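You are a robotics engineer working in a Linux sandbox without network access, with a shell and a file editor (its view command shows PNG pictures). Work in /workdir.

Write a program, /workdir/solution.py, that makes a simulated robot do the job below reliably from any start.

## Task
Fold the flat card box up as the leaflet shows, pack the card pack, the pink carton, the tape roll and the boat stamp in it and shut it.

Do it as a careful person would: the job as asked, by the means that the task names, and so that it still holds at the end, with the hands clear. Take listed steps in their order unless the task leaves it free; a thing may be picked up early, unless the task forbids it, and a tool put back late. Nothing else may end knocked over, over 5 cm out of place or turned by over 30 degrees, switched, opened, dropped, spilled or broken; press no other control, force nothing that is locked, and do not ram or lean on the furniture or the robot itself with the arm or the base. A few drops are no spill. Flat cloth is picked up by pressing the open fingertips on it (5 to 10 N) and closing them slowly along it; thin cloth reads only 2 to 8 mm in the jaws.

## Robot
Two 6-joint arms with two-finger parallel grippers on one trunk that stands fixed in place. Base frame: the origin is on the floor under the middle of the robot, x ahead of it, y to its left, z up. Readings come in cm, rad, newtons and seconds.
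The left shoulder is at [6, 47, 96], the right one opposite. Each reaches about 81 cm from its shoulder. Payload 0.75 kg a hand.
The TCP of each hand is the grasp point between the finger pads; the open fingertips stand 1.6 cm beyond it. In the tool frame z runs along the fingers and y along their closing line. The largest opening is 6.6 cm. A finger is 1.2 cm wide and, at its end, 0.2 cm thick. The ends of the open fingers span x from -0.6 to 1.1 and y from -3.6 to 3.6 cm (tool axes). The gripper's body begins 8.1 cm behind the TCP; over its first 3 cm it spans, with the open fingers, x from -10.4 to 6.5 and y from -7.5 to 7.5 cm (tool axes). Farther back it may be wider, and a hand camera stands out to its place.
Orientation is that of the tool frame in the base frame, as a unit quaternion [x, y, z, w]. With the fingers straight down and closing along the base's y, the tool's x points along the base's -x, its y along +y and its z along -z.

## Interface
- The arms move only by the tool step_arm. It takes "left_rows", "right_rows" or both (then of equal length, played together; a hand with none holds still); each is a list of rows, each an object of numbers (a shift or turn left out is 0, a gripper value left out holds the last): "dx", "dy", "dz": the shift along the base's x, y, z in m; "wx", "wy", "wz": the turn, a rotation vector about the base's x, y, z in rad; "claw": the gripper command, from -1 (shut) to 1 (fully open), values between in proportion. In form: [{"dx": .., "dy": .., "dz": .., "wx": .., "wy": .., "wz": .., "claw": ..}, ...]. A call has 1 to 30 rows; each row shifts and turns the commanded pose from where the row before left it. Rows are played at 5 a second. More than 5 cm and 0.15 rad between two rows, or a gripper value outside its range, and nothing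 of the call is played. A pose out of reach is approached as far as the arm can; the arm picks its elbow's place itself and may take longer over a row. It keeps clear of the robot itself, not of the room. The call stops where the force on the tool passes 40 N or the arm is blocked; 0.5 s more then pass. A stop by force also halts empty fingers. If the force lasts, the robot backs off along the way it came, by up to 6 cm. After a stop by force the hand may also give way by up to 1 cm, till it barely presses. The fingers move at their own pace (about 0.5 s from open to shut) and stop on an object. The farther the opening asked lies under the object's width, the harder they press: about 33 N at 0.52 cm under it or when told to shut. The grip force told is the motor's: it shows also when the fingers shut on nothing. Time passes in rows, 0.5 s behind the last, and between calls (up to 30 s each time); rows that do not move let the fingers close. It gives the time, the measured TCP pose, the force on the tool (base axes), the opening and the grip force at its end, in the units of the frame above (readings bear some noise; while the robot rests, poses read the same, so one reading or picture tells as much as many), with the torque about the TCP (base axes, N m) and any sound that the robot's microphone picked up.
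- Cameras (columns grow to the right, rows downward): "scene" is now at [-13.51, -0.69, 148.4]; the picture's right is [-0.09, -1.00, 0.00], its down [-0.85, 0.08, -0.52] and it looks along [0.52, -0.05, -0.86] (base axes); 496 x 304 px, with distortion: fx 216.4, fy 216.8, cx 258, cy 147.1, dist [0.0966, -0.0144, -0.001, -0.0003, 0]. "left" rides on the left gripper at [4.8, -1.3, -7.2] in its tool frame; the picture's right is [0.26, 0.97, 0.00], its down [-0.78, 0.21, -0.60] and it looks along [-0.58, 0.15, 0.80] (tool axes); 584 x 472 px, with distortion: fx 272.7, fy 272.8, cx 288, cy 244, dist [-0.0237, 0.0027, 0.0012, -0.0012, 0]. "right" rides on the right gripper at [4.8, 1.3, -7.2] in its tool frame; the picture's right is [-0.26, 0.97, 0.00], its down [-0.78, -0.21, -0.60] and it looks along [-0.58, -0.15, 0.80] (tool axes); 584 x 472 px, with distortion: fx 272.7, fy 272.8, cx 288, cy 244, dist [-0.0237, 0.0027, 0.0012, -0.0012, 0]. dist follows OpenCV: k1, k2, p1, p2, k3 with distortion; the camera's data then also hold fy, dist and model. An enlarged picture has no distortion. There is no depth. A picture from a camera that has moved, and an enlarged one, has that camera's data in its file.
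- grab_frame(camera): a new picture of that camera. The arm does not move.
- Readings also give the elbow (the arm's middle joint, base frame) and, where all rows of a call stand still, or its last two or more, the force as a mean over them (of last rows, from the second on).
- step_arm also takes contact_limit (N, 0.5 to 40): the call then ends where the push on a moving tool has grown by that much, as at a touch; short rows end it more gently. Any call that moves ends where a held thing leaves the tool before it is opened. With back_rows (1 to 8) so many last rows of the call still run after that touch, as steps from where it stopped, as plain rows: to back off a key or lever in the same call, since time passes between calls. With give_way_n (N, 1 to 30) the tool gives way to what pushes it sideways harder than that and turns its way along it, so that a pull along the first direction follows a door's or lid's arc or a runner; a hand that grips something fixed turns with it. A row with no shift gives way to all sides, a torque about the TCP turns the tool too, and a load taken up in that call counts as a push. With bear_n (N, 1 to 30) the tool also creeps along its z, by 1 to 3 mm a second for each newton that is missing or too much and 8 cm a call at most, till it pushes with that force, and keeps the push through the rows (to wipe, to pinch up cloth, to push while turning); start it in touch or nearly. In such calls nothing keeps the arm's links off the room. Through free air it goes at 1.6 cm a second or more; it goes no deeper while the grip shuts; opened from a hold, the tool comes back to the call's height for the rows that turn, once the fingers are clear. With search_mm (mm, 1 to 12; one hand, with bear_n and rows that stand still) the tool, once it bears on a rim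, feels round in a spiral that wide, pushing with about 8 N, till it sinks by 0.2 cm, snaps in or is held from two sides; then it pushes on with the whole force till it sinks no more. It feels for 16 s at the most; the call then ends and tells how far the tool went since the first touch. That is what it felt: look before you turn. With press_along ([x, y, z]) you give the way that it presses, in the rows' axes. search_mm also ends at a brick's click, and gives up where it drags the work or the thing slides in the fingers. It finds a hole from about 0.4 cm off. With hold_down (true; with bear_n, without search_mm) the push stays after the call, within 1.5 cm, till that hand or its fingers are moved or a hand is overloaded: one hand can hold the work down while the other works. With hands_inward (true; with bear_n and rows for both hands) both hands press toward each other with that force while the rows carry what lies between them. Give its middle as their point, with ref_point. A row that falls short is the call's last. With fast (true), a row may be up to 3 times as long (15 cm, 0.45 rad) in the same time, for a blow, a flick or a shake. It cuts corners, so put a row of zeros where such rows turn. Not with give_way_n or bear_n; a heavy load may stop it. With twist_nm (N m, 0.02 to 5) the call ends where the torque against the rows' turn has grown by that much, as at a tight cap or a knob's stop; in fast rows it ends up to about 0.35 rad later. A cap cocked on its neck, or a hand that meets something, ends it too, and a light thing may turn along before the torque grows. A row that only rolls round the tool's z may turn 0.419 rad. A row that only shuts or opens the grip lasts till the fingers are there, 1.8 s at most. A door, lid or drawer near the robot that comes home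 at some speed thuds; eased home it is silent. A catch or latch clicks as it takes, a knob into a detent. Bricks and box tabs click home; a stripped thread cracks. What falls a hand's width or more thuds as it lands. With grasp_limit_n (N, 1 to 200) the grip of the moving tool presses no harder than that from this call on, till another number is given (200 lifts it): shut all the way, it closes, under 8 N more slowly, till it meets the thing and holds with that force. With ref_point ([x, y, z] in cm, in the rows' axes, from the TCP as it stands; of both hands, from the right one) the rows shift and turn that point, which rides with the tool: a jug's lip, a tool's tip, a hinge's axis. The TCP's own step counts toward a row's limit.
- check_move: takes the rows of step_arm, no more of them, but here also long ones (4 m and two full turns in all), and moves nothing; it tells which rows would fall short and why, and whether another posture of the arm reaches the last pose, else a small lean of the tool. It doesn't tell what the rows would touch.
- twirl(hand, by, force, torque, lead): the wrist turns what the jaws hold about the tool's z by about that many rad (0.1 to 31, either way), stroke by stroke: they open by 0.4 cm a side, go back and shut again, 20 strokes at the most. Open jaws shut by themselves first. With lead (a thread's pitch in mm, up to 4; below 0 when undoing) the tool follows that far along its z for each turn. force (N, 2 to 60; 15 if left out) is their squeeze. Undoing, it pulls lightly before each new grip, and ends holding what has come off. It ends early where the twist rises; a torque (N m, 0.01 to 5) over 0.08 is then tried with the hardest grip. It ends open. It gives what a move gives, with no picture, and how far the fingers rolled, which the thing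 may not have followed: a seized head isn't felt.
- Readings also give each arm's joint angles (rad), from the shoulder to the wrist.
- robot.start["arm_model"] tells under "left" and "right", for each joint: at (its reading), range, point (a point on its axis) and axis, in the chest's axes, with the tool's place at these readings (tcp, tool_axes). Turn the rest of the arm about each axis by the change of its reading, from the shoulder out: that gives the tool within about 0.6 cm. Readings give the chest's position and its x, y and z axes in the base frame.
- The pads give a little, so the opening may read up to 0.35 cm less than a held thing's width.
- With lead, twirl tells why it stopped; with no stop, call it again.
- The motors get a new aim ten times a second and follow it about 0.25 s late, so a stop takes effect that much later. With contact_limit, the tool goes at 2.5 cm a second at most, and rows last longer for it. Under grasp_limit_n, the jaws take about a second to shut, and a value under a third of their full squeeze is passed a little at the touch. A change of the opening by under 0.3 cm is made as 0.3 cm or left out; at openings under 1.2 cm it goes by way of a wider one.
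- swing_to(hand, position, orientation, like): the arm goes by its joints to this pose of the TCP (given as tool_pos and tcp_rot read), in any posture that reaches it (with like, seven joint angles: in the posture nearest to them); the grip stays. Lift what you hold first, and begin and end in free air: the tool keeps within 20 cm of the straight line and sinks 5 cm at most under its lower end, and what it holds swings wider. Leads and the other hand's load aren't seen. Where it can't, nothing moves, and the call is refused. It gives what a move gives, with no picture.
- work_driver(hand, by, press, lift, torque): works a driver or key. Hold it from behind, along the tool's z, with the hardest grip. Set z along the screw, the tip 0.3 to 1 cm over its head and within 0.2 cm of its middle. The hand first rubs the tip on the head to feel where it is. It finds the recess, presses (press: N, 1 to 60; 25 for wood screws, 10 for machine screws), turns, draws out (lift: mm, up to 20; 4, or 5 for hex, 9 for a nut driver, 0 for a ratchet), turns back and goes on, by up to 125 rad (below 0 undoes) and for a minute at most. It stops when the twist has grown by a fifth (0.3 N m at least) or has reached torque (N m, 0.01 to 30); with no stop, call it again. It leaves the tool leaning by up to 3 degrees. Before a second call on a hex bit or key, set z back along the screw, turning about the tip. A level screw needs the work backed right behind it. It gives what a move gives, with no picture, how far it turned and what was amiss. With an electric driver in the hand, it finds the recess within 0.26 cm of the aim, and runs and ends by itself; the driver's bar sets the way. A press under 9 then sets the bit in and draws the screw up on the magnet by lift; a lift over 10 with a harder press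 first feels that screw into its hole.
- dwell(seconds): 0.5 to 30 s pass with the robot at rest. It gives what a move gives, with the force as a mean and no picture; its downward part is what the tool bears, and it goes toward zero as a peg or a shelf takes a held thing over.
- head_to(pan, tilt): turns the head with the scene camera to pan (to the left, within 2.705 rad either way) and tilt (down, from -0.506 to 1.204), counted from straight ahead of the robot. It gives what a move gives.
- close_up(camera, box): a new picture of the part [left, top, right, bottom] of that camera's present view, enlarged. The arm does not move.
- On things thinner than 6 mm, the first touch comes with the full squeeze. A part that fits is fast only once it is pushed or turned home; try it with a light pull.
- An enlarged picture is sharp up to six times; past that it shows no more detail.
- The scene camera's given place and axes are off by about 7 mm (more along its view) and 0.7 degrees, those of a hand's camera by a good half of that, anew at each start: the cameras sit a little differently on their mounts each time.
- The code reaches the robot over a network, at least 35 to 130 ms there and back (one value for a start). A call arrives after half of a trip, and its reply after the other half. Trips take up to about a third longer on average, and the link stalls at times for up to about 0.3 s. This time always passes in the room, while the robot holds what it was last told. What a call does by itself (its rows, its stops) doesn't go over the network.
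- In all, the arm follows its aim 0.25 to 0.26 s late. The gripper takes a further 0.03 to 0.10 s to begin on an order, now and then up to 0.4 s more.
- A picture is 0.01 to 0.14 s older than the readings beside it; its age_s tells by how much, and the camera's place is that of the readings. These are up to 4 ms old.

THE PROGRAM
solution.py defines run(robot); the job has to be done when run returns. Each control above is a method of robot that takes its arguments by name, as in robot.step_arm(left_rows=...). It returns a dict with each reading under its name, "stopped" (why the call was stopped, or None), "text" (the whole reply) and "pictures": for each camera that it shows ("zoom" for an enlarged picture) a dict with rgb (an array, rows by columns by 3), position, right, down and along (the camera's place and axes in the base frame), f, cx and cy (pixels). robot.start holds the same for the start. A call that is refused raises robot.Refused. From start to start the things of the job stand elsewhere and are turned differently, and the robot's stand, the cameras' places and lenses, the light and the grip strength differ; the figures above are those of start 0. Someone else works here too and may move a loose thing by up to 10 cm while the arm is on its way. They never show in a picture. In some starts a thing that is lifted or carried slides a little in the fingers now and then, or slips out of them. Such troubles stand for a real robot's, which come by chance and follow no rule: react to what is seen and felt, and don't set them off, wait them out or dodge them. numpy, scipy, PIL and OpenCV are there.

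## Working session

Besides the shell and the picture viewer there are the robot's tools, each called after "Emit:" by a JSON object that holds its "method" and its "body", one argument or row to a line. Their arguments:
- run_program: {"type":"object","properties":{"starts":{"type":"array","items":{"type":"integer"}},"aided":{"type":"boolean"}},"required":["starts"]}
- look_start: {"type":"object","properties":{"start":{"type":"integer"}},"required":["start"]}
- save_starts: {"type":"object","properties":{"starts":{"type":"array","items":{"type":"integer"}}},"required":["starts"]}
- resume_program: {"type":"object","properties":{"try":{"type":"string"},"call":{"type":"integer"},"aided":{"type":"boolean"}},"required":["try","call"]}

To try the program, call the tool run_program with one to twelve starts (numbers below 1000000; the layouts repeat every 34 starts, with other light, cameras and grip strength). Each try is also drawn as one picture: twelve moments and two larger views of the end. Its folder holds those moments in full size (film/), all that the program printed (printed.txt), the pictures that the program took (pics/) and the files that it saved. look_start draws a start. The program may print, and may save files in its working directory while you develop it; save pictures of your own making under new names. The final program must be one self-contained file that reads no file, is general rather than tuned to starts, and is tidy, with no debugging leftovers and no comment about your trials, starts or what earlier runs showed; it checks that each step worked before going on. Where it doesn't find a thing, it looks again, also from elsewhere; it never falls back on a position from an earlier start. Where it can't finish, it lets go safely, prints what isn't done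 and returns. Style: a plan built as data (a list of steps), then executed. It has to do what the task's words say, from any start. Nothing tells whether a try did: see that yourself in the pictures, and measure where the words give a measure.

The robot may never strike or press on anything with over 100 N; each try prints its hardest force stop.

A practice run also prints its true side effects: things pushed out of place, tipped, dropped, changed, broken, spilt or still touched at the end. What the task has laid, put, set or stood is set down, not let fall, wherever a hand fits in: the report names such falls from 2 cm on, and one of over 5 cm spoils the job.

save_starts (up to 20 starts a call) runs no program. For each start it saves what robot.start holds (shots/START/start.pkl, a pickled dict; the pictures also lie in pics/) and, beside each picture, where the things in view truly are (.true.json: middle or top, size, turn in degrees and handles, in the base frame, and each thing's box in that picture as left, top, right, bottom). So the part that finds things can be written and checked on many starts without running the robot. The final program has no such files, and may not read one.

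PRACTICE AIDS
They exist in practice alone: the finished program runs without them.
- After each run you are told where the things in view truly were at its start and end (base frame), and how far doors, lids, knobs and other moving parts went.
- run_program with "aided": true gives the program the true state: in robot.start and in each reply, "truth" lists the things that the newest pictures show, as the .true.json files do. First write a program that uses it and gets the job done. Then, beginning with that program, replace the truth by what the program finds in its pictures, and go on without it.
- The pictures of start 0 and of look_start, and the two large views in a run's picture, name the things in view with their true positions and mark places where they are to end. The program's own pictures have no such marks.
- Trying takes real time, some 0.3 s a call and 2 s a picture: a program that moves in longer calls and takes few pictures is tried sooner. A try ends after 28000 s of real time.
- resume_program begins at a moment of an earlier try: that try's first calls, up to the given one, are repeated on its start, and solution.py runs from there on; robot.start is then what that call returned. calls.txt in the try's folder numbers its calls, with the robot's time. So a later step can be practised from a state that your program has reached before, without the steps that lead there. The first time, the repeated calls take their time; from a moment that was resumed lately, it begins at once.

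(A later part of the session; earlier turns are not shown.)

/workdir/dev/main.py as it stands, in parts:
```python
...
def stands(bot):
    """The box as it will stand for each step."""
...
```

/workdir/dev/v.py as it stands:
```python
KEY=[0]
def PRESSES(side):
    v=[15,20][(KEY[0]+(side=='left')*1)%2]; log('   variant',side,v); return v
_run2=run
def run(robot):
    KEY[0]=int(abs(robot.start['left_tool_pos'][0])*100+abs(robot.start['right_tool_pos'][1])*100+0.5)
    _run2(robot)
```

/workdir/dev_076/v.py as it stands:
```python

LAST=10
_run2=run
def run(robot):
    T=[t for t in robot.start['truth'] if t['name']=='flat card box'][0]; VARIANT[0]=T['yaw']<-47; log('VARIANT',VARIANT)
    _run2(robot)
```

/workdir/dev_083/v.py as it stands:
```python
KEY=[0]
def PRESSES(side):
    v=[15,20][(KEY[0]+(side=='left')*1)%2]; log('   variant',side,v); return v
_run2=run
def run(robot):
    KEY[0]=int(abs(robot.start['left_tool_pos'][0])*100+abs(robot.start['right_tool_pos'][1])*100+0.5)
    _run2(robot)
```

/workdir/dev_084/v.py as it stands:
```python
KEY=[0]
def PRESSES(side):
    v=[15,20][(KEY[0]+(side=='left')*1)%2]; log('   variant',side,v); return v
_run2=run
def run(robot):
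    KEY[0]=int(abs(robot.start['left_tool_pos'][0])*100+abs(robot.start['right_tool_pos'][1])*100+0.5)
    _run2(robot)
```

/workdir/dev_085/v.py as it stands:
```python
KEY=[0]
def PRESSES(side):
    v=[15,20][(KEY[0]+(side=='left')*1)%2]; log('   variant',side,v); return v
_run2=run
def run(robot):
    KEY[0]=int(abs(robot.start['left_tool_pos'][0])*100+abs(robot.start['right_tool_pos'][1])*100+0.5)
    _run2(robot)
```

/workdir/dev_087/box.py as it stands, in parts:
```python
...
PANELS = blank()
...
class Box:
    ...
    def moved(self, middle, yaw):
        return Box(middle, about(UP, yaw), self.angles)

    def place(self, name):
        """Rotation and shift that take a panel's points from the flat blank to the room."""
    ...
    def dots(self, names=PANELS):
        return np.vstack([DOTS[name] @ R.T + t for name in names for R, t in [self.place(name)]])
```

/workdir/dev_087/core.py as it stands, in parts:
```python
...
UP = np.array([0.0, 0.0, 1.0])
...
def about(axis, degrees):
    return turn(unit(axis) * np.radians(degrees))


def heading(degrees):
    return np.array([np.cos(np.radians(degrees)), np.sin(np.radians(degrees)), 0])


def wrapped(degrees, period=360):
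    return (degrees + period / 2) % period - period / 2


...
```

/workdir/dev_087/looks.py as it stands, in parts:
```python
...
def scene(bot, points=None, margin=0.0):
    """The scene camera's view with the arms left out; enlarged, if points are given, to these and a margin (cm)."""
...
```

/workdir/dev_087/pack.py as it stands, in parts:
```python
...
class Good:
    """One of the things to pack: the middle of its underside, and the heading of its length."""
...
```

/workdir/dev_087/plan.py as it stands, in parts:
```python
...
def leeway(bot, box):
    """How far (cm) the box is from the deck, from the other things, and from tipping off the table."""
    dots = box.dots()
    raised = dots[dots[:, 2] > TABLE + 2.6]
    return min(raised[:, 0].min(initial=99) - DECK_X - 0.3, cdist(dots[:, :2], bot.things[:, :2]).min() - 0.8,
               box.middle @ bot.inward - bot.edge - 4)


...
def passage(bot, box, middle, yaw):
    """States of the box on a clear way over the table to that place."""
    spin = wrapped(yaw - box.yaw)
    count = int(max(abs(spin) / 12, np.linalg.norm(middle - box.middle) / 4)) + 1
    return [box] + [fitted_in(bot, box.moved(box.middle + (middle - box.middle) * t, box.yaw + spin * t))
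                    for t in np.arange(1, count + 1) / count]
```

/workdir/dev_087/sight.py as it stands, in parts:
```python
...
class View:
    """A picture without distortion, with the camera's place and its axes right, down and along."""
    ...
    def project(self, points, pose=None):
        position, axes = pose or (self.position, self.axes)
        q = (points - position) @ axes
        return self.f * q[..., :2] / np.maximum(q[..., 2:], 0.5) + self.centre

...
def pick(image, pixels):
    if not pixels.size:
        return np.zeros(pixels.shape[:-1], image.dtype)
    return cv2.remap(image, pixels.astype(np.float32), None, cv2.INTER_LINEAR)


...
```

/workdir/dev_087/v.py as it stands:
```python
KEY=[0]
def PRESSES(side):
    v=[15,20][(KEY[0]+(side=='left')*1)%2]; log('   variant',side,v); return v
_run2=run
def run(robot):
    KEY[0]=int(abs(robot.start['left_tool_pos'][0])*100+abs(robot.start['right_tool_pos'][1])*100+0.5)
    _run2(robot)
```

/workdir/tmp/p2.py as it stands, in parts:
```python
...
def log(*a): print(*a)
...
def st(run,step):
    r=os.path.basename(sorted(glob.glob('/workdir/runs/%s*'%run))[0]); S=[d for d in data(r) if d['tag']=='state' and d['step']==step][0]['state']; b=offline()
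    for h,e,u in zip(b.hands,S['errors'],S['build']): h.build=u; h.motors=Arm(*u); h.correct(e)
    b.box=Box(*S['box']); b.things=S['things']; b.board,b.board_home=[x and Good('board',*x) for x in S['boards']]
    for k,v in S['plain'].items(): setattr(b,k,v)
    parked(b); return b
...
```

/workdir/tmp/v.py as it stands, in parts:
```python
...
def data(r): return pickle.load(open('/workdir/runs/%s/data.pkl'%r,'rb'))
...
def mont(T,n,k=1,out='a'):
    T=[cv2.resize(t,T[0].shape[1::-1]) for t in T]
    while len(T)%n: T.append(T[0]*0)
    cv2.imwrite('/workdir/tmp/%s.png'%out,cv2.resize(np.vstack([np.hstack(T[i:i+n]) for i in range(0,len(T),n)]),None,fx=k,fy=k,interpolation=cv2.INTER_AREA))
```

```bash
cd /workdir && sed -n 1,75p runs/089_start165/log.txt | cut -c1-160 | tail -42; sed -n 285,310p runs/089_start165/calls.txt | cut -c1-140; cat > tmp/q.py <<'P'
exec(open('/workdir/tmp/v.py').read())
D=data('089_start165')
for d in D:
    if 270<d.get('n',0)<320 and 'truth' in d and d['tag'] in('move','look'):
        T=d['truth']; print(d['n'],d['tag'],T['goods board']['centre'],T['goods board']['yaw'],T['card pack']['centre'],T['flat card box']['centre'],T['flat card box']['yaw'])
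P
python3 tmp/q.py | awk '{k=$0; $1=""; if($0!=p) print k; p=$0}'
```

```text
  look 219 0.78 [35.2  6.6] -56 err [-0.1  0.1] -0 rs:89 ls:89 lfe:-39 lbe:-40
STEP fold in the right front ear 219
   cost 0.05 [0.   0.05 0.  ] ((0, 0, 1), (-5, 10, 0, 0, 135))
   confirm 0.69
  look 256 0.76 [35.2  6.6] -56 err [-0.2  0.1] -0 rs:84 rfe:91 ls:89
STEP fold in the left back ear 256
   cost 0.35 [0.3  0.05 0.  ] ((30, 0, -1), (5, -10, 0, 0, 0))
   confirm 0.72
  look 294 0.76 [35.2  6.6] -56 err [-0.2  0.1] -0 rs:83 ls:85 lbe:91
STEP fold in the left front ear 294
  bring [40.3  11.77] 53 cost 0.56
   carry left 0.00 11 11
   confirm 0.77
  look 309 0.77 [39.9 11.4] 49 err [-0.2  0.1] 0 rs:85 ls:87 lfe:-39
  bring [37.47  5.94] 53 cost 0.47
   carry left 0.00 3 3
   confirm 0.75
  look 323 0.77 [37.9  6.6] 52 err [-0.2  0.1] -1 rs:87 ls:87 lfe:-39
   cost 0.51 [0.51 0.   0.  ] ((30, 0, 1), (4, 3, 0, 0, 135))
   confirm 0.80
  look 362 0.77 [37.7  6.8] 52 err [-0.2  0.1] -1 rs:87 ls:83 lfe:90
STEP fold in the right back ear 362
  bring [37.05 10.18] 41 cost 0.15
   carry left 0.00 2 2
   confirm 0.73
  look 375 0.77 [37.4  9.3] 44 err [-0.2  0.1] -1 rs:90 rbe:-40 ls:84
   cost 0.15 [0.   0.15 0.  ] ((0, 0, -1), (-5, -10, 15, 225, 0))
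   confirm 0.72
  look 412 0.76 [37.4  9.3] 44 err [-0.2  0.1] -1 rs:85 rbe:94 ls:84
STEP crease the front wall's top 412
  bring [34.22  0.99] -22 cost 0.09
   carry left 0.34 5 7
   confirm 0.74
  look 425 0.76 [35.4  4.1] 2 err [-0.2  0.1] -1 rs:87 ls:84
  look 428 0.77 [35.4  4.1] 2 err [-0.2  0.1] -1 rs:87 ls:84
  bring [34.22  0.99] -22 cost 0.09
   carry left 0.39 4 4
   confirm 0.75
  look 445 0.75 [34.7  1.4] -19 err [-0.1  0.1] -1 rs:87 ls:85
   cost 0.37 [0.29 0.07 0.08] ((4, 40, 20, 1), (-3, 0, 0, 0, 270))
   confirm 0.75
  look 480 0.76 [34.9  1.8] -17 err [-0.2  0.1] 0 fw:-1 wt:48 iw:0
285 597.5 s step_arm
286 599.6 s step_arm
287 601.0 s step_arm
288 602.6 s step_arm
289 609.2 s step_arm
290 615.9 s step_arm
291 621.6 s step_arm
292 621.7 s close_up
293 621.7 s grab_frame
294 621.8 s grab_frame
295 643.6 s step_arm
296 643.7 s close_up
297 643.7 s grab_frame
298 643.8 s grab_frame
299 644.8 s step_arm
300 646.0 s step_arm
301 648.8 s step_arm
302 655.3 s step_arm
303 658.3 s step_arm
304 659.9 s step_arm
305 666.4 s step_arm
306 670.6 s step_arm
307 670.7 s close_up
308 670.7 s grab_frame
309 670.8 s grab_frame
310 673.0 s grab_frame
271 move [57.4, -9.1, 74.4] -57.0 [59.7, -3.5, 75.7] [35.4, 6.5, 74.2] -56.0
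285 move [57.4, -9.1, 74.4] -57.0 [59.7, -3.5, 75.7] [35.4, 6.5, 74.1] -56.0
286 move [57.4, -9.1, 74.4] -57.0 [59.7, -3.5, 75.7] [35.4, 6.5, 74.2] -56.0
294 look [57.4, -9.1, 74.4] -57.0 [59.7, -3.5, 75.7] [35.4, 6.5, 74.2] -56.0
295 move [57.4, -9.1, 74.4] -57.0 [59.7, -3.5, 75.7] [35.4, 6.5, 74.2] -56.0
302 move [57.4, -9.1, 74.4] -57.0 [69.3, -1.6, 75.7] [40.0, 11.3, 74.1] 49.0
303 move [57.4, -9.1, 74.4] -57.0 [69.3, -1.6, 75.7] [40.1, 11.3, 74.1] 49.0
309 look [57.4, -9.1, 74.4] -57.0 [69.3, -1.6, 75.7] [40.1, 11.3, 74.1] 49.0
311 move [57.4, -9.1, 74.4] -57.0 [69.3, -1.6, 75.7] [40.1, 11.3, 74.1] 49.0
317 move [57.4, -9.1, 74.4] -57.0 [69.3, -1.6, 75.7] [40.2, 11.3, 74.1] 49.0
318 move [57.4, -9.1, 74.4] -57.0 [69.5, -1.8, 75.7] [38.1, 6.5, 74.1] 53.0
```

```bash
cd /workdir && cat tmp/p2.py | head -40; sed -n 1,12p runs/089_start165/log.txt | cut -c1-160; cat dev/box.py | sed -n 40,102p; grep -n "def wall_stroke" -A22 dev/fold.py
```

```text
# offline bot from a saved state: st(run,step)
import os; os.environ['MODS']='core box sight calib room pack spot plan fold moves looks steps main'
exec(open('/workdir/tmp/l1.py').read())
def log(*a): print(*a)
def PRESSES(s): return 15
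class Rb: pass
def offline(i=1):
    s,T=start(i); rb=Rb(); rb.start=dict(s); b=Bot(rb); return b
def put(h,pose):
    p,R=h.motors.pose(h.arm.joints(*pose[:2])); L=h.bot.last; L[h.side+'_tool_pos']=p; L[h.side+'_tcp_rot']=Rotation.from_matrix(R).as_quat(); h.restart()
def parked(b):
    for h in b.hands:
        away=unit((PARK[h.side]-WORK)*(1,1,0)); put(h,(PARK[h.side],leaning(cross(away,UP),away*36)))
def st(run,step):
    r=os.path.basename(sorted(glob.glob('/workdir/runs/%s*'%run))[0]); S=[d for d in data(r) if d['tag']=='state' and d['step']==step][0]['state']; b=offline()
    for h,e,u in zip(b.hands,S['errors'],S['build']): h.build=u; h.motors=Arm(*u); h.correct(e)
    b.box=Box(*S['box']); b.things=S['things']; b.board,b.board_home=[x and Good('board',*x) for x in S['boards']]
    for k,v in S['plain'].items(): setattr(b,k,v)
    parked(b); return b
def station(b,s):
    along=cross(b.inward,UP); m=b.inward*(b.edge+s.inset)+along*s.along+UP*(TABLE+CARD/2)
    return fitted_in(b,b.box.moved(m,np.degrees(np.arctan2(along[1],along[0]))+s.yaw))
   blank [35.92 10.87 74.14] -43.563370594892305 0.655333866187966
   wall 73.25 0.18191881
   calib 16 16 [ 1.38 -0.43 -0.15]
   calib 16 16 [-0.06 -0.06 -0.08]
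   calib 16 16 [-0. -0. -0.]
   wall 76.0 0.16946582
   board 0.66 [57.25 -9.   74.  ] 122
STEP lift the right side 55
  bring [29.13  2.26] -52 cost 0.02
   confirm 0.77
  look 78 0.69 [29.8  2.9] -51 err [-0.1  0. ] -0 rs:2 ls:2
   cost 0.07 [0.05 0.02 0.03] ((0, 1), (-6, 4, 0, 0, 135))
            panels[f"{hand} {name}"] = (f"{hand} side" if parent == "side" else parent, (sign * crease[0], crease[1]),
                                        (sign * out[0], out[1]), [(sign * u, v) for u, v in outline][::sign])
    return {name: (parent, np.r_[crease, 0.0], np.r_[out, 0.0], np.c_[outline, np.zeros(len(outline))])
            for name, (parent, crease, out, outline) in panels.items()}


PANELS = blank()
CREASES = [name for name in PANELS if name != "floor"]
# the angles that the locked front wall keeps
ROLLED = {"front wall": 89, "wall top": 86, "inner wall": 94, "right side": 89, "left side": 89, "right front ear": 89.5, "left front ear": 89.5}


def spread(outline, step):
    """Points over a panel and along its rim."""
    low, high = outline.min(0), outline.max(0)
    grid = [(u, v) for u in np.arange(low[0] + step / 2, high[0], step) for v in np.arange(low[1] + step / 2, high[1], step)]
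    inner = [(u, v, 0) for u, v in grid if cv2.pointPolygonTest(outline[:, :2].astype(np.float32), (u, v), False) > 0]
    rim = [a + (b - a) * t for a, b in zip(outline, np.roll(outline, -1, 0))
           for t in np.arange(0, 1, step / max(step, np.linalg.norm(b - a)))]
    return np.array(inner + rim)


DOTS = {name: spread(panel[3], 1.5) for name, panel in PANELS.items()}


class Box:
    """Where the floor's middle is, how its axes lie, and the angle of each crease in degrees."""

    def __init__(self, middle, axes, angles=None):
        self.middle, self.axes = np.array(middle, float), np.array(axes, float)
        self.angles = dict(dict.fromkeys(CREASES, 0.0), **(angles or {}))

    @property
    def yaw(self):
        return np.degrees(np.arctan2(self.axes[1, 0], self.axes[0, 0]))

    def folded(self, angles):
        return Box(self.middle, self.axes, dict(self.angles, **angles))

    def moved(self, middle, yaw):
        return Box(middle, about(UP, yaw), self.angles)

    def place(self, name):
        """Rotation and shift that take a panel's points from the flat blank to the room."""
        parent, crease, out, _ = PANELS[name]
        if parent is None:
            return self.axes, self.middle
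        R, t = self.place(parent)
        F = about(cross(out, UP), self.angles[name])
        return R @ F, t + R @ (crease - F @ crease)

    def point(self, name, u, v, w=0.0):
        R, t = self.place(name)
        return R @ (u, v, w) + t

    def hinge(self, name):
        """The crease's middle, the way the panel would point unfolded, and the way it folds to."""
        parent, crease, out, _ = PANELS[name]
        R, t = self.place(parent)
        return R @ crease + t, R @ out, R[:, 2]

    def dots(self, names=PANELS):
        return np.vstack([DOTS[name] @ R.T + t for name in names for R, t in [self.place(name)]])
44:def wall_stroke(name, along, boxes, reach=2.0):
45-    """Take a wall in the jaws, lead it through these states of the box and let go."""
46-    def make(skew, flip):
47-        def pose(box, width):
48-            low = np.clip((75 - box.angles[name]) / 25, 0, 1)
49-            return grip_pose(box, name, along, reach, width, skew, flip, -0.33 if name == "front wall" else -0.22 * low * width)
50-        return [backed(pose(boxes[0], 3), 4), pose(boxes[0], 3)] + [pose(box, 0) for box in boxes] + \
51-               [pose(boxes[-1], 2), backed(pose(boxes[-1], 2), 5)]
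52-    return make
53-
54-
55-def hinged(box, name, by):
56-    """The box with that panel left where it is and all the rest turned up about its crease."""
57-    c, out, normal = box.hinge(name)
58-    F = about(cross(out, normal), -by)
59-    return Box(c + F @ (box.middle - c), F @ box.axes, dict(box.angles, **{name: box.angles[name] + by}))
60-
61-
62-def press_stroke(box, name, length):
63-    """One finger pad pushes a raised panel over, and its tip lays it flat."""
64-    c, out, normal = box.hinge(name)
65-    axis, start = cross(out, normal), box.angles[name] - 8
66-
```

```bash
cd /workdir && cat > tmp/q.py <<'P'
exec(open('/workdir/tmp/p2.py').read())
b=st('089_start165',7); box=b.box
goal=box.moved(np.r_[40.3,11.77,box.middle[2]],53)
S=passage(b,box,goal.middle,goal.yaw)
bd=Good('board',(57.4,-9.1,74),-57)
im=np.full((700,700,3),255,np.uint8); P=lambda p:(int(350-(p[1]-5)*9),int(650-(p[0]-10)*9))
for p in bd.dots(): cv2.circle(im,P(p),2,(0,200,255),-1)
for p in b.things: cv2.circle(im,P(p),3,(0,0,255),-1)
for k,s in enumerate(S):
    print(s.middle,round(s.yaw),'%.1f'%leeway(b,s),'%.1f'%cdist(s.dots()[:,:2],bd.dots()[:,:2]).min())
    for n in PANELS:
        R,t=s.place(n); cv2.polylines(im,[np.int32([P(p) for p in PANELS[n][3]@R.T+t])],True,(255-20*k,20*k,0))
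D=data('089_start165'); d=[d for d in D if d['tag']=='look' and d['n']==294][0]
import glob
w=cv2.imread(sorted(glob.glob('/workdir/runs/089_start165/pics/*scene.png'))[3])
cv2.imwrite('/workdir/tmp/a.png',np.hstack([im,cv2.resize(w,(1142,700))]))
P
python3 tmp/q.py; ls runs/089_start165/pics | head -20
```

```text
[35.23  6.61 74.14] -56 1.6 4.7
[35.74  7.13 74.14] -45 1.5 7.0
[36.25  7.64 74.14] -34 2.1 6.4
[36.75  8.16 74.14] -24 3.2 4.7
[37.26  8.67 74.14] -13 3.6 2.8
[37.77  9.19 74.14] -2 0.9 0.4
[38.27 10.71 74.14] 9 1.4 0.8
[38.78 11.22 74.14] 20 1.3 1.5
[38.29 10.74 74.14] 31 1.4 2.2
[39.79 11.25 74.14] 42 1.1 1.2
[40.3  11.77 74.14] 53 1.3 0.8
000_left.json
000_left.png
000_right.json
000_right.png
000_scene.json
000_scene.png
008_scene.json
008_scene.png
009_zoom.json
009_zoom.png
010_scene.json
010_scene.png
016_left.json
016_left.png
020_left.json
020_left.png
024_left.json
024_left.png
027_left.json
027_left.png
```

View /workdir/tmp/a.png

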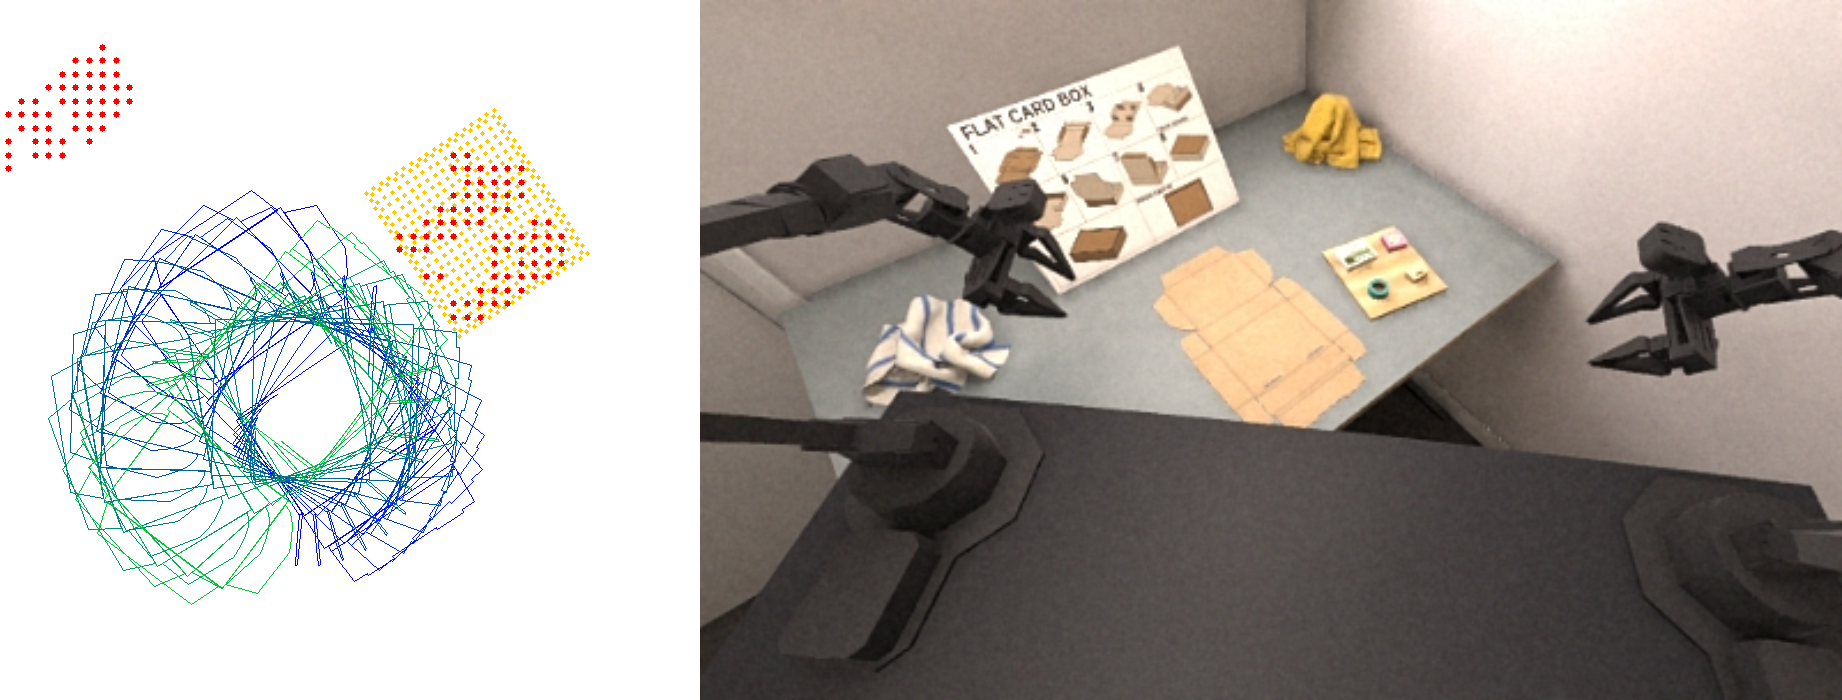

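```bash
cd /workdir && cat > tmp/bd.py <<'P'
exec(open('/workdir/tmp/v.py').read())
import glob
for f in sorted(sum([glob.glob('/workdir/runs/%s_*'%a) for a in sys.argv[1:]],[])):
    r=os.path.basename(f)
    if not os.path.exists(f+'/data.pkl'): continue
    D=data(r); last=None; step=None; out=[]
    S=[d for d in D if d['tag']=='state']
    for d in D:
        if d['tag']=='state': step=d['step']; continue
        t=d.get('truth',{}).get('tape roll')
        if t and (step or 0)<19:
            p=np.array(t['centre'][:2])
            if last is not None and np.linalg.norm(p-last)>0.5: out.append('step %s n %s %.1f'%(step,d.get('n'),np.linalg.norm(p-last)))
            if last is None or np.linalg.norm(p-last)>0.5: last=p
    print(r,out,flush=True)
P
time python3 tmp/bd.py 085 089
```

```text
085_start68 []
085_start70 []
085_start71 ['step 9 n 404 0.6']
085_start73 []
085_start74 []
085_start76 ['step 9 n 413 1.6']
085_start77 []
085_start78 ['step 0 n 66 9.9', 'step 0 n 67 2.8', 'step 0 n 68 0.7', 'step 9 n 467 1.2']
085_start80 []
085_start81 []
085_start83 []
085_start98 ['step 0 n 71 13.9', 'step 0 n 73 0.7', 'step 9 n 473 1.0']
089_start159 []
089_start160 []
089_start161 []
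089_start162 []
089_start163 []
089_start164 ['step 10 n 424 1.2']
089_start165 ['step 7 n 302 10.5', 'step 7 n 318 0.5']
089_start166 ['step 0 n 71 12.8', 'step 0 n 72 0.9', 'step 10 n 494 2.1']
089_start167 []
089_start168 []
089_start169 []
089_start170 []
real	0m4.699s
user	0m2.851s
sys	0m1.978s
```

```bash
cd /workdir && cat > tmp/q.py <<'P'
exec(open('/workdir/tmp/p2.py').read())
import glob
def sweep(bot):
    S=list(stands(bot)); out=[]
    for a,b in zip(S,S[1:]):
        spin=wrapped(b.yaw-a.yaw); n=int(abs(spin)/10)+1
        out+=[b.moved(a.middle+(b.middle-a.middle)*t,a.yaw+spin*t) for t in np.arange(n)/n]
    return out
for f in sorted(sum([glob.glob('/workdir/runs/%s_*'%a) for a in sys.argv[1:]],[])):
    r=os.path.basename(f)
    try: b=st(r,0); b1=st(r,1)
    except Exception as e: print(r,'x'); continue
    L=[l.split() for l in open(f+'/log.txt') if l.startswith('   board') or l.startswith('STEP draw the board with the goods ne')]
    k=[i for i,l in enumerate(L) if l[0]=='STEP']
    nud=''
    if k:
        s=' '.join(L[k[0]+1]); p=np.array(s[s.index('[')+1:s.index(']')].split(),float); nud='nudge %.1f'%np.linalg.norm(p-b1.board.foot)
    W=np.vstack([x.dots() for x in sweep(b)])[:,:2]; S=np.vstack([x.dots() for x in stands(b)])[:,:2]
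    def sg(bd,W):
        q=(np.c_[W,np.full(len(W),74)]-bd.foot)@about(UP,bd.yaw); e=np.abs(q[:,:2])-(8.5,9.5)
        return (np.linalg.norm(np.maximum(e,0),axis=1)+np.minimum(e.max(1),0)).min()
    print(r,int(r.split('start')[1])%34,b.board.foot[:2],'stands %.1f sweep %.1f'%(sg(b.board,S),sg(b.board,W)),'| after %.1f'%sg(b1.board,W) if np.linalg.norm(b1.board.foot-b.board.foot)>1 else '',nud,flush=True)
P
time python3 tmp/q.py 083 084 085 089
```

```text
083_start10 10 [48.75  2.  ] stands -8.2 sweep -8.5 | after -1.3 nudge 0.4
083_start19 19 [55.25 -8.  ] stands 0.2 sweep -3.3  nudge 0.8
083_start20 20 [ 55.5 -10. ] stands 1.9 sweep -0.7  nudge 0.0
083_start21 21 [56.5  -7.75] stands 0.3 sweep -2.3  nudge 1.0
083_start22 22 [56.75 -8.  ] stands 1.8 sweep -1.9  nudge 0.6
083_start23 23 [56.75 -7.  ] stands 1.1 sweep -2.6  nudge 0.4
083_start24 24 [ 57.25 -10.75] stands 4.5 sweep 0.2  nudge 0.0
083_start25 25 [55.75 -7.5 ] stands 0.7 sweep -2.5  nudge 0.2
083_start26 26 [56.5 -7.5] stands 1.3 sweep -2.4  nudge 1.0
083_start27 27 [ 57.  -10.5] stands 4.0 sweep -0.1  nudge 0.2
083_start28 28 [56.25 -8.25] stands 0.9 sweep -2.7  nudge 0.6
083_start30 30 [48.5  2. ] stands -8.5 sweep -8.5 | after -3.1 nudge 1.2
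084_start10 10 [48.75  2.  ] stands -8.2 sweep -8.5 | after -1.2 
084_start29 29 [56.75 -9.25] stands 1.9 sweep -1.6  nudge 1.2
084_start30 30 [48.5  2. ] stands -8.4 sweep -8.5 | after -3.0 nudge 1.6
084_start31 31 [55.25 -9.5 ] stands 2.0 sweep -1.2  nudge 0.2
084_start32 32 [56.5 -9.5] stands 2.4 sweep 0.1  nudge 0.0
084_start33 33 [ 56.75 -10.75] stands 3.0 sweep 0.5  nudge 0.0
084_start35 1 [59.  -9.5] stands 5.1 sweep 1.4  nudge 0.0
084_start38 4 [57.5 -8.5] stands 0.3 sweep -1.6  nudge 1.8
084_start41 7 [56.25 -9.75] stands 2.3 sweep -0.3  nudge 4.0
084_start44 10 [48.75  1.75] stands -8.3 sweep -8.5 | after -1.3 nudge 0.5
084_start53 19 [55.25 -8.  ] stands 0.2 sweep -3.3  nudge 1.0
084_start57 23 [57.   -7.25] stands 1.7 sweep -2.0  nudge 0.5
085_start68 0 [56.25 -9.25] stands 2.9 sweep -0.8  nudge 0.4
085_start70 2 [58.   -8.25] stands 1.7 sweep -1.6  nudge 0.6
085_start71 3 [56.75 -9.  ] stands 3.0 sweep -0.7  nudge 0.6
085_start73 5 [58.   -9.75] stands 1.6 sweep 1.3  nudge 0.0
085_start74 6 [57.75 -9.  ] stands 3.7 sweep 0.0  nudge 0.0
085_start76 8 [55.75 -7.75] stands 0.2 sweep -2.9  nudge 1.3
085_start77 9 [55.5  -8.25] stands -0.0 sweep -1.4  nudge 0.0
085_start78 10 [48.5  2. ] stands -8.4 sweep -8.5 | after -2.8 nudge 0.8
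085_start80 12 [56.25 -9.5 ] stands 2.3 sweep -0.7  nudge 0.0
085_start81 13 [56.5 -9.5] stands 1.9 sweep -1.5  nudge 0.2
085_start83 15 [ 57.25 -11.25] stands 1.3 sweep 0.2  nudge 0.0
085_start98 30 [48.5   1.75] stands -8.4 sweep -8.4 | after -2.2 nudge 1.0
089_start159 23 [57.25 -7.  ] stands 0.9 sweep -2.1  nudge 0.4
089_start160 24 [ 57.75 -10.5 ] stands 4.7 sweep 0.3  nudge 0.0
089_start161 25 [56.  -7.5] stands 1.1 sweep -2.6  nudge 0.2
089_start162 26 [56.75 -7.5 ] stands 1.5 sweep -2.3  nudge 0.2
089_start163 27 [ 57.25 -10.25] stands 4.0 sweep -0.1  nudge 0.0
089_start164 28 [56.5 -8. ] stands 1.1 sweep -2.5  nudge 1.1
089_start165 29 [57.25 -9.  ] stands 1.8 sweep -1.8  nudge 8.3
089_start166 30 [48.75  1.75] stands -8.4 sweep -8.4 | after -2.7 nudge 1.5
089_start167 31 [55.5 -9.5] stands 2.3 sweep -1.3  nudge 0.2
089_start168 32 [56.75 -9.25] stands 1.9 sweep 0.4  nudge 0.0
089_start169 33 [ 57.25 -10.5 ] stands 3.4 sweep 0.5  nudge 0.0
089_start170 0 [56.75 -9.  ] stands 2.6 sweep -1.1  nudge 0.0
real	0m13.317s
user	0m9.162s
sys	0m4.032s
```

```bash
cd /workdir && cat > tmp/q.py <<'P'
exec(open('/workdir/tmp/v.py').read())
import re
T=[]
for s,name in ((162,'boat stamp'),(170,'boat stamp'),(160,'boat stamp'),(159,'card pack')):
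    f='089_start%d'%s; n=int(re.search(r'DROP (\d+)',open('/workdir/runs/'+f+'/log.txt').read()).group(1)); D=data(f)
    k=[i for i,d in enumerate(D) if d['tag']=='look' and d['n']>n][0]
    c=np.array(D[k]['truth'][name]['centre']); print(s,D[k]['truth'][name])
    V=[D[k]['views'][0]]+[d['views'][0] for d in D[k:] if d['tag']=='good'][:4]
    for v in V:
        q=(c-v['position'])@v['axes']; p=v['f']*q[:2]/q[2]+v['centre']; r=int(5*v['f']/q[2])
        im=cv2.getRectSubPix(v['rgb'][...,::-1].copy(),(2*r,2*r),tuple(map(float,p))); T.append(cv2.resize(im,(260,260),interpolation=cv2.INTER_CUBIC))
mont(T,5)
P
python3 tmp/q.py
```

```text
162 {'name': 'boat stamp', 'centre': [32.9, -6.7, 75.4], 'size': [3.6, 2.8, 1.7], 'yaw': 175.0, 'tilt': 90, 'foot_top_z': [74.0, 76.8]}
170 {'name': 'boat stamp', 'centre': [34.9, -7.3, 74.8], 'size': [3.6, 2.8, 1.7], 'yaw': -8.0, 'tilt': 180, 'foot_top_z': [74.0, 75.7]}
160 {'name': 'boat stamp', 'centre': [38.5, -4.5, 76.3], 'size': [3.6, 2.8, 1.7], 'yaw': -23.0, 'tilt': 40, 'foot_top_z': [74.2, 78.4]}
159 {'name': 'card pack', 'centre': [44.3, -5.4, 77.7], 'size': [7.0, 5.0, 1.6], 'yaw': -22.0, 'tilt': 39, 'foot_top_z': [74.6, 80.7]}
```

View /workdir/tmp/a.png

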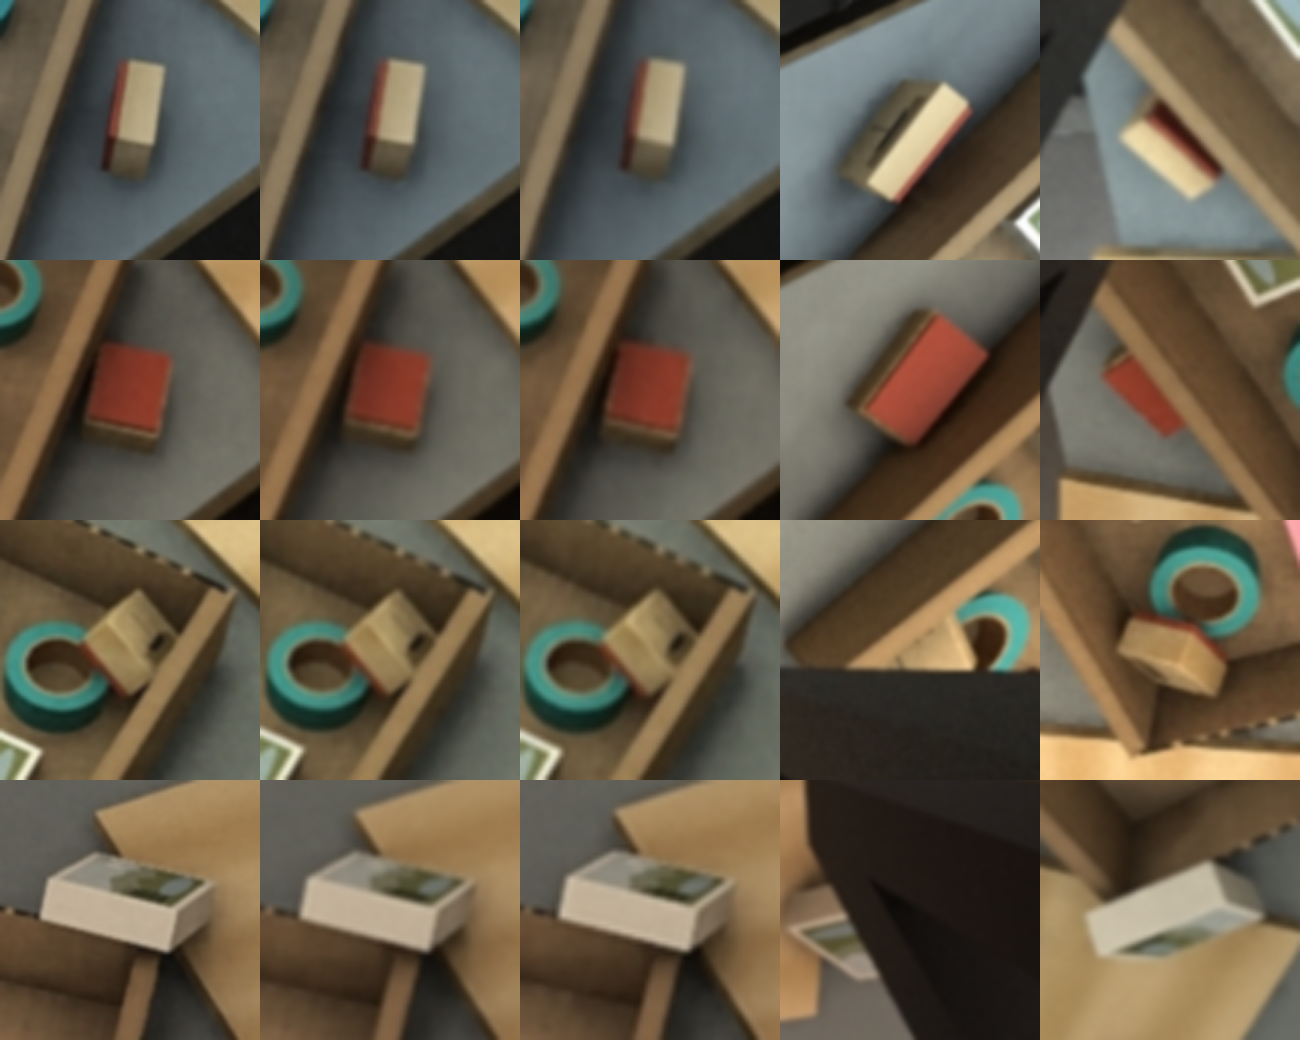

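```bash
cd /workdir && cp -r dev dev_089 && cat tmp/ed.py; grep -n "DECK_X\|DECK_Z" dev/core.py | head; grep -n "class Bot" -A32 dev/core.py; cat > tmp/q.py <<'P'
exec(open('/workdir/tmp/v.py').read())
import re
def mk(v):
    V=View(dict(rgb=v['rgb'],f=v['f'],cx=v['centre'][0],cy=v['centre'][1],position=v['position'],right=v['axes'][:,0],down=v['axes'][:,1],along=v['axes'][:,2])); V.rgb=v['rgb'].astype(np.float32); V.clear=v['clear']; return V
for s,name,h in ((162,'boat stamp',1.4),(170,'boat stamp',.85),(165,'pink carton',.8),(169,'pink carton',.8)):
    f='089_start%d'%s; n=int(re.search(r'DROP (\d+)',open('/workdir/runs/'+f+'/log.txt').read()).group(1)); D=data(f)
    k=[i for i,d in enumerate(D) if d['tag']=='look' and d['n']>n][0]
    T=D[k]['truth'][name]; c=np.array(T['centre'])+UP*h; print(s,T)
    for v in [d['views'][0] for d in D[k:] if d['tag']=='good'][0:3:2]:
        V=mk(v); pts=c+np.arange(-2.4,2.41,.3)[:,None]*heading(T['yaw']+90)
        print((pick(V.rgb,V.project(pts)[None])[0]/V.table).T)
P
python3 tmp/q.py
```

```text
def sub(f,old,new):
    s=open('/workdir/dev/'+f).read(); assert s.count(old)==1,(f,s.count(old),old); open('/workdir/dev/'+f,'w').write(s.replace(old,new))
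def fn(f,name,new):
    """replace a top-level def/class"""
    import re
    s=open('/workdir/dev/'+f).read(); m=re.search(r'^(def|class) %s\b.*?(?=^\S|\Z)'%name,s,re.S|re.M); assert m,(f,name)
    body=m.group(0); tail=body[len(body.rstrip('\n')):]
    open('/workdir/dev/'+f,'w').write(s[:m.start()]+(new.strip('\n')+tail if new else '')+s[m.end():])
11:DECK_X, DECK_Z = 17.5, 82.5  # front edge and top of the robot's own deck
244:class Bot:
245-    """The robot, and what it has found out about the room."""
246-
247-    def __init__(self, robot):
248-        self.robot, self.last, self.clicks = robot, robot.start, 0
249-        self.hands = self.left, self.right = [Hand(self, side, robot.start["arm_model"][side]) for side in ("left", "right")]
250-        self.wide, self.scene_shift, self.scene_turn = None, np.zeros(3), np.eye(3)
251-        self.inward, self.edge, self.wall, self.things = UP, 0.0, np.inf, NOWHERE
252-        self.box = self.board = self.board_home = None
253-        self.done = set()
254-
255-    def other(self, hand):
256-        return self.left if hand is self.right else self.right
257-
258-    def call(self, name, **arguments):
259-        reply = getattr(self.robot, name)(**arguments)
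260-        if "left_tool_pos" in reply:
261-            self.last = reply
262-        self.clicks += reply.get("text", "").count("click")
263-        return reply
264-
265-    def step(self, rows, **options):
266-        """Play each hand's rows together; returns why they were cut short, if they were."""
267-        count = max(map(len, rows.values()))
268-        reply = self.call("step_arm", **{hand.side + "_rows": part + STILL * (count - len(part)) for hand, part in rows.items()}, **options)
269-        stopped = reply["stopped"] or next((key for key in reply if "out of reach" in key), None)
270-        if stopped or options:
271-            for hand in rows:
272-                hand.restart()
273-        return stopped
162 {'name': 'boat stamp', 'centre': [32.9, -6.7, 75.4], 'size': [3.6, 2.8, 1.7], 'yaw': 175.0, 'tilt': 90, 'foot_top_z': [74.0, 76.8]}
[[0.36 0.4  0.46 0.52 0.55 0.72 1.3  1.72 1.78 1.82 1.85 1.09 0.76 0.8  0.87 0.92 0.95]
 [0.35 0.41 0.46 0.53 0.53 0.42 0.77 1.38 1.47 1.51 1.55 0.97 0.76 0.82 0.88 0.94 0.96]
 [0.34 0.41 0.47 0.53 0.54 0.39 0.59 1.04 1.11 1.16 1.22 0.82 0.75 0.82 0.89 0.95 0.97]]
[[0.5  0.44 0.39 0.36 0.3  0.38 1.35 1.85 1.88 1.91 1.94 1.33 0.55 0.69 0.77 0.62 0.61]
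 [0.36 0.31 0.27 0.26 0.24 0.26 0.78 1.54 1.62 1.67 1.7  1.15 0.46 0.6  0.66 0.55 0.62]
 [0.25 0.21 0.19 0.19 0.2  0.25 0.64 1.21 1.28 1.33 1.37 0.9  0.34 0.47 0.5  0.44 0.63]]
170 {'name': 'boat stamp', 'centre': [34.9, -7.3, 74.8], 'size': [3.6, 2.8, 1.7], 'yaw': -8.0, 'tilt': 180, 'foot_top_z': [74.0, 75.7]}
[[0.99 0.92 0.83 0.81 1.2  1.35 1.36 1.33 1.27 1.2  1.12 1.03 0.94 0.55 0.41 0.82 1.42]
 [0.99 0.93 0.83 0.74 0.71 0.59 0.59 0.56 0.54 0.52 0.5  0.45 0.46 0.33 0.27 0.6  1.11]
 [1.   0.94 0.83 0.7  0.59 0.45 0.45 0.44 0.43 0.42 0.4  0.37 0.37 0.23 0.16 0.42 0.86]]
[[0.68 0.54 0.71 0.96 1.44 1.45 1.4  1.38 1.34 1.28 1.19 1.1  0.6  0.22 0.38 0.5  0.55]
 [0.66 0.43 0.57 0.55 0.69 0.68 0.65 0.65 0.63 0.6  0.56 0.54 0.27 0.11 0.23 0.33 0.36]
 [0.65 0.31 0.4  0.4  0.57 0.56 0.55 0.54 0.53 0.51 0.48 0.46 0.22 0.04 0.14 0.21 0.22]]
165 {'name': 'pink carton', 'centre': [48.2, -5.0, 74.8], 'size': [4.0, 4.0, 1.6], 'yaw': 158.0, 'tilt': 180, 'foot_top_z': [74.0, 75.6]}
[[0.99 1.06 1.54 1.64 1.65 1.64 1.64 1.65 1.64 1.64 1.65 1.65 1.65 1.64 1.64 0.9  0.55]
 [0.99 0.97 1.22 1.22 1.23 1.22 1.21 1.22 1.21 1.21 1.22 1.21 1.21 1.2  1.25 0.58 0.46]
 [0.99 0.99 1.34 1.39 1.4  1.4  1.4  1.4  1.39 1.38 1.39 1.39 1.39 1.39 1.43 0.65 0.47]]
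[[0.3  0.31 0.31 0.32 0.31 0.31 0.32 0.31 0.32 0.32 0.32 0.32 0.33 0.33 0.33 0.33 0.34]
 [0.27 0.27 0.28 0.29 0.28 0.28 0.28 0.28 0.29 0.29 0.28 0.28 0.29 0.29 0.3  0.3  0.3 ]
 [0.26 0.25 0.26 0.27 0.27 0.27 0.27 0.26 0.27 0.26 0.26 0.27 0.27 0.26 0.27 0.27 0.27]]
169 {'name': 'pink carton', 'centre': [38.3, 2.0, 75.1], 'size': [4.0, 4.0, 1.6], 'yaw': 166.0, 'tilt': 180, 'foot_top_z': [74.3, 75.9]}
[[1.18 1.25 1.98 2.03 2.05 2.06 2.05 2.04 2.05 2.05 2.05 2.06 2.06 2.05 2.   1.07 0.81]
 [0.92 0.87 1.3  1.28 1.28 1.29 1.28 1.28 1.29 1.28 1.28 1.28 1.29 1.29 1.29 0.63 0.59]
 [0.71 0.78 1.44 1.47 1.48 1.5  1.49 1.48 1.49 1.48 1.47 1.48 1.48 1.48 1.47 0.65 0.47]]
[[1.45 1.47 1.7  1.81 1.81 1.81 1.81 1.81 1.81 1.81 1.81 1.81 1.81 1.81 1.8  1.3  0.74]
 [1.19 1.18 1.32 1.39 1.38 1.39 1.39 1.39 1.38 1.39 1.38 1.38 1.38 1.38 1.38 0.87 0.37]
 [0.92 0.97 1.35 1.58 1.59 1.6  1.6  1.6  1.6  1.6  1.59 1.59 1.59 1.59 1.58 0.96 0.36]]
```

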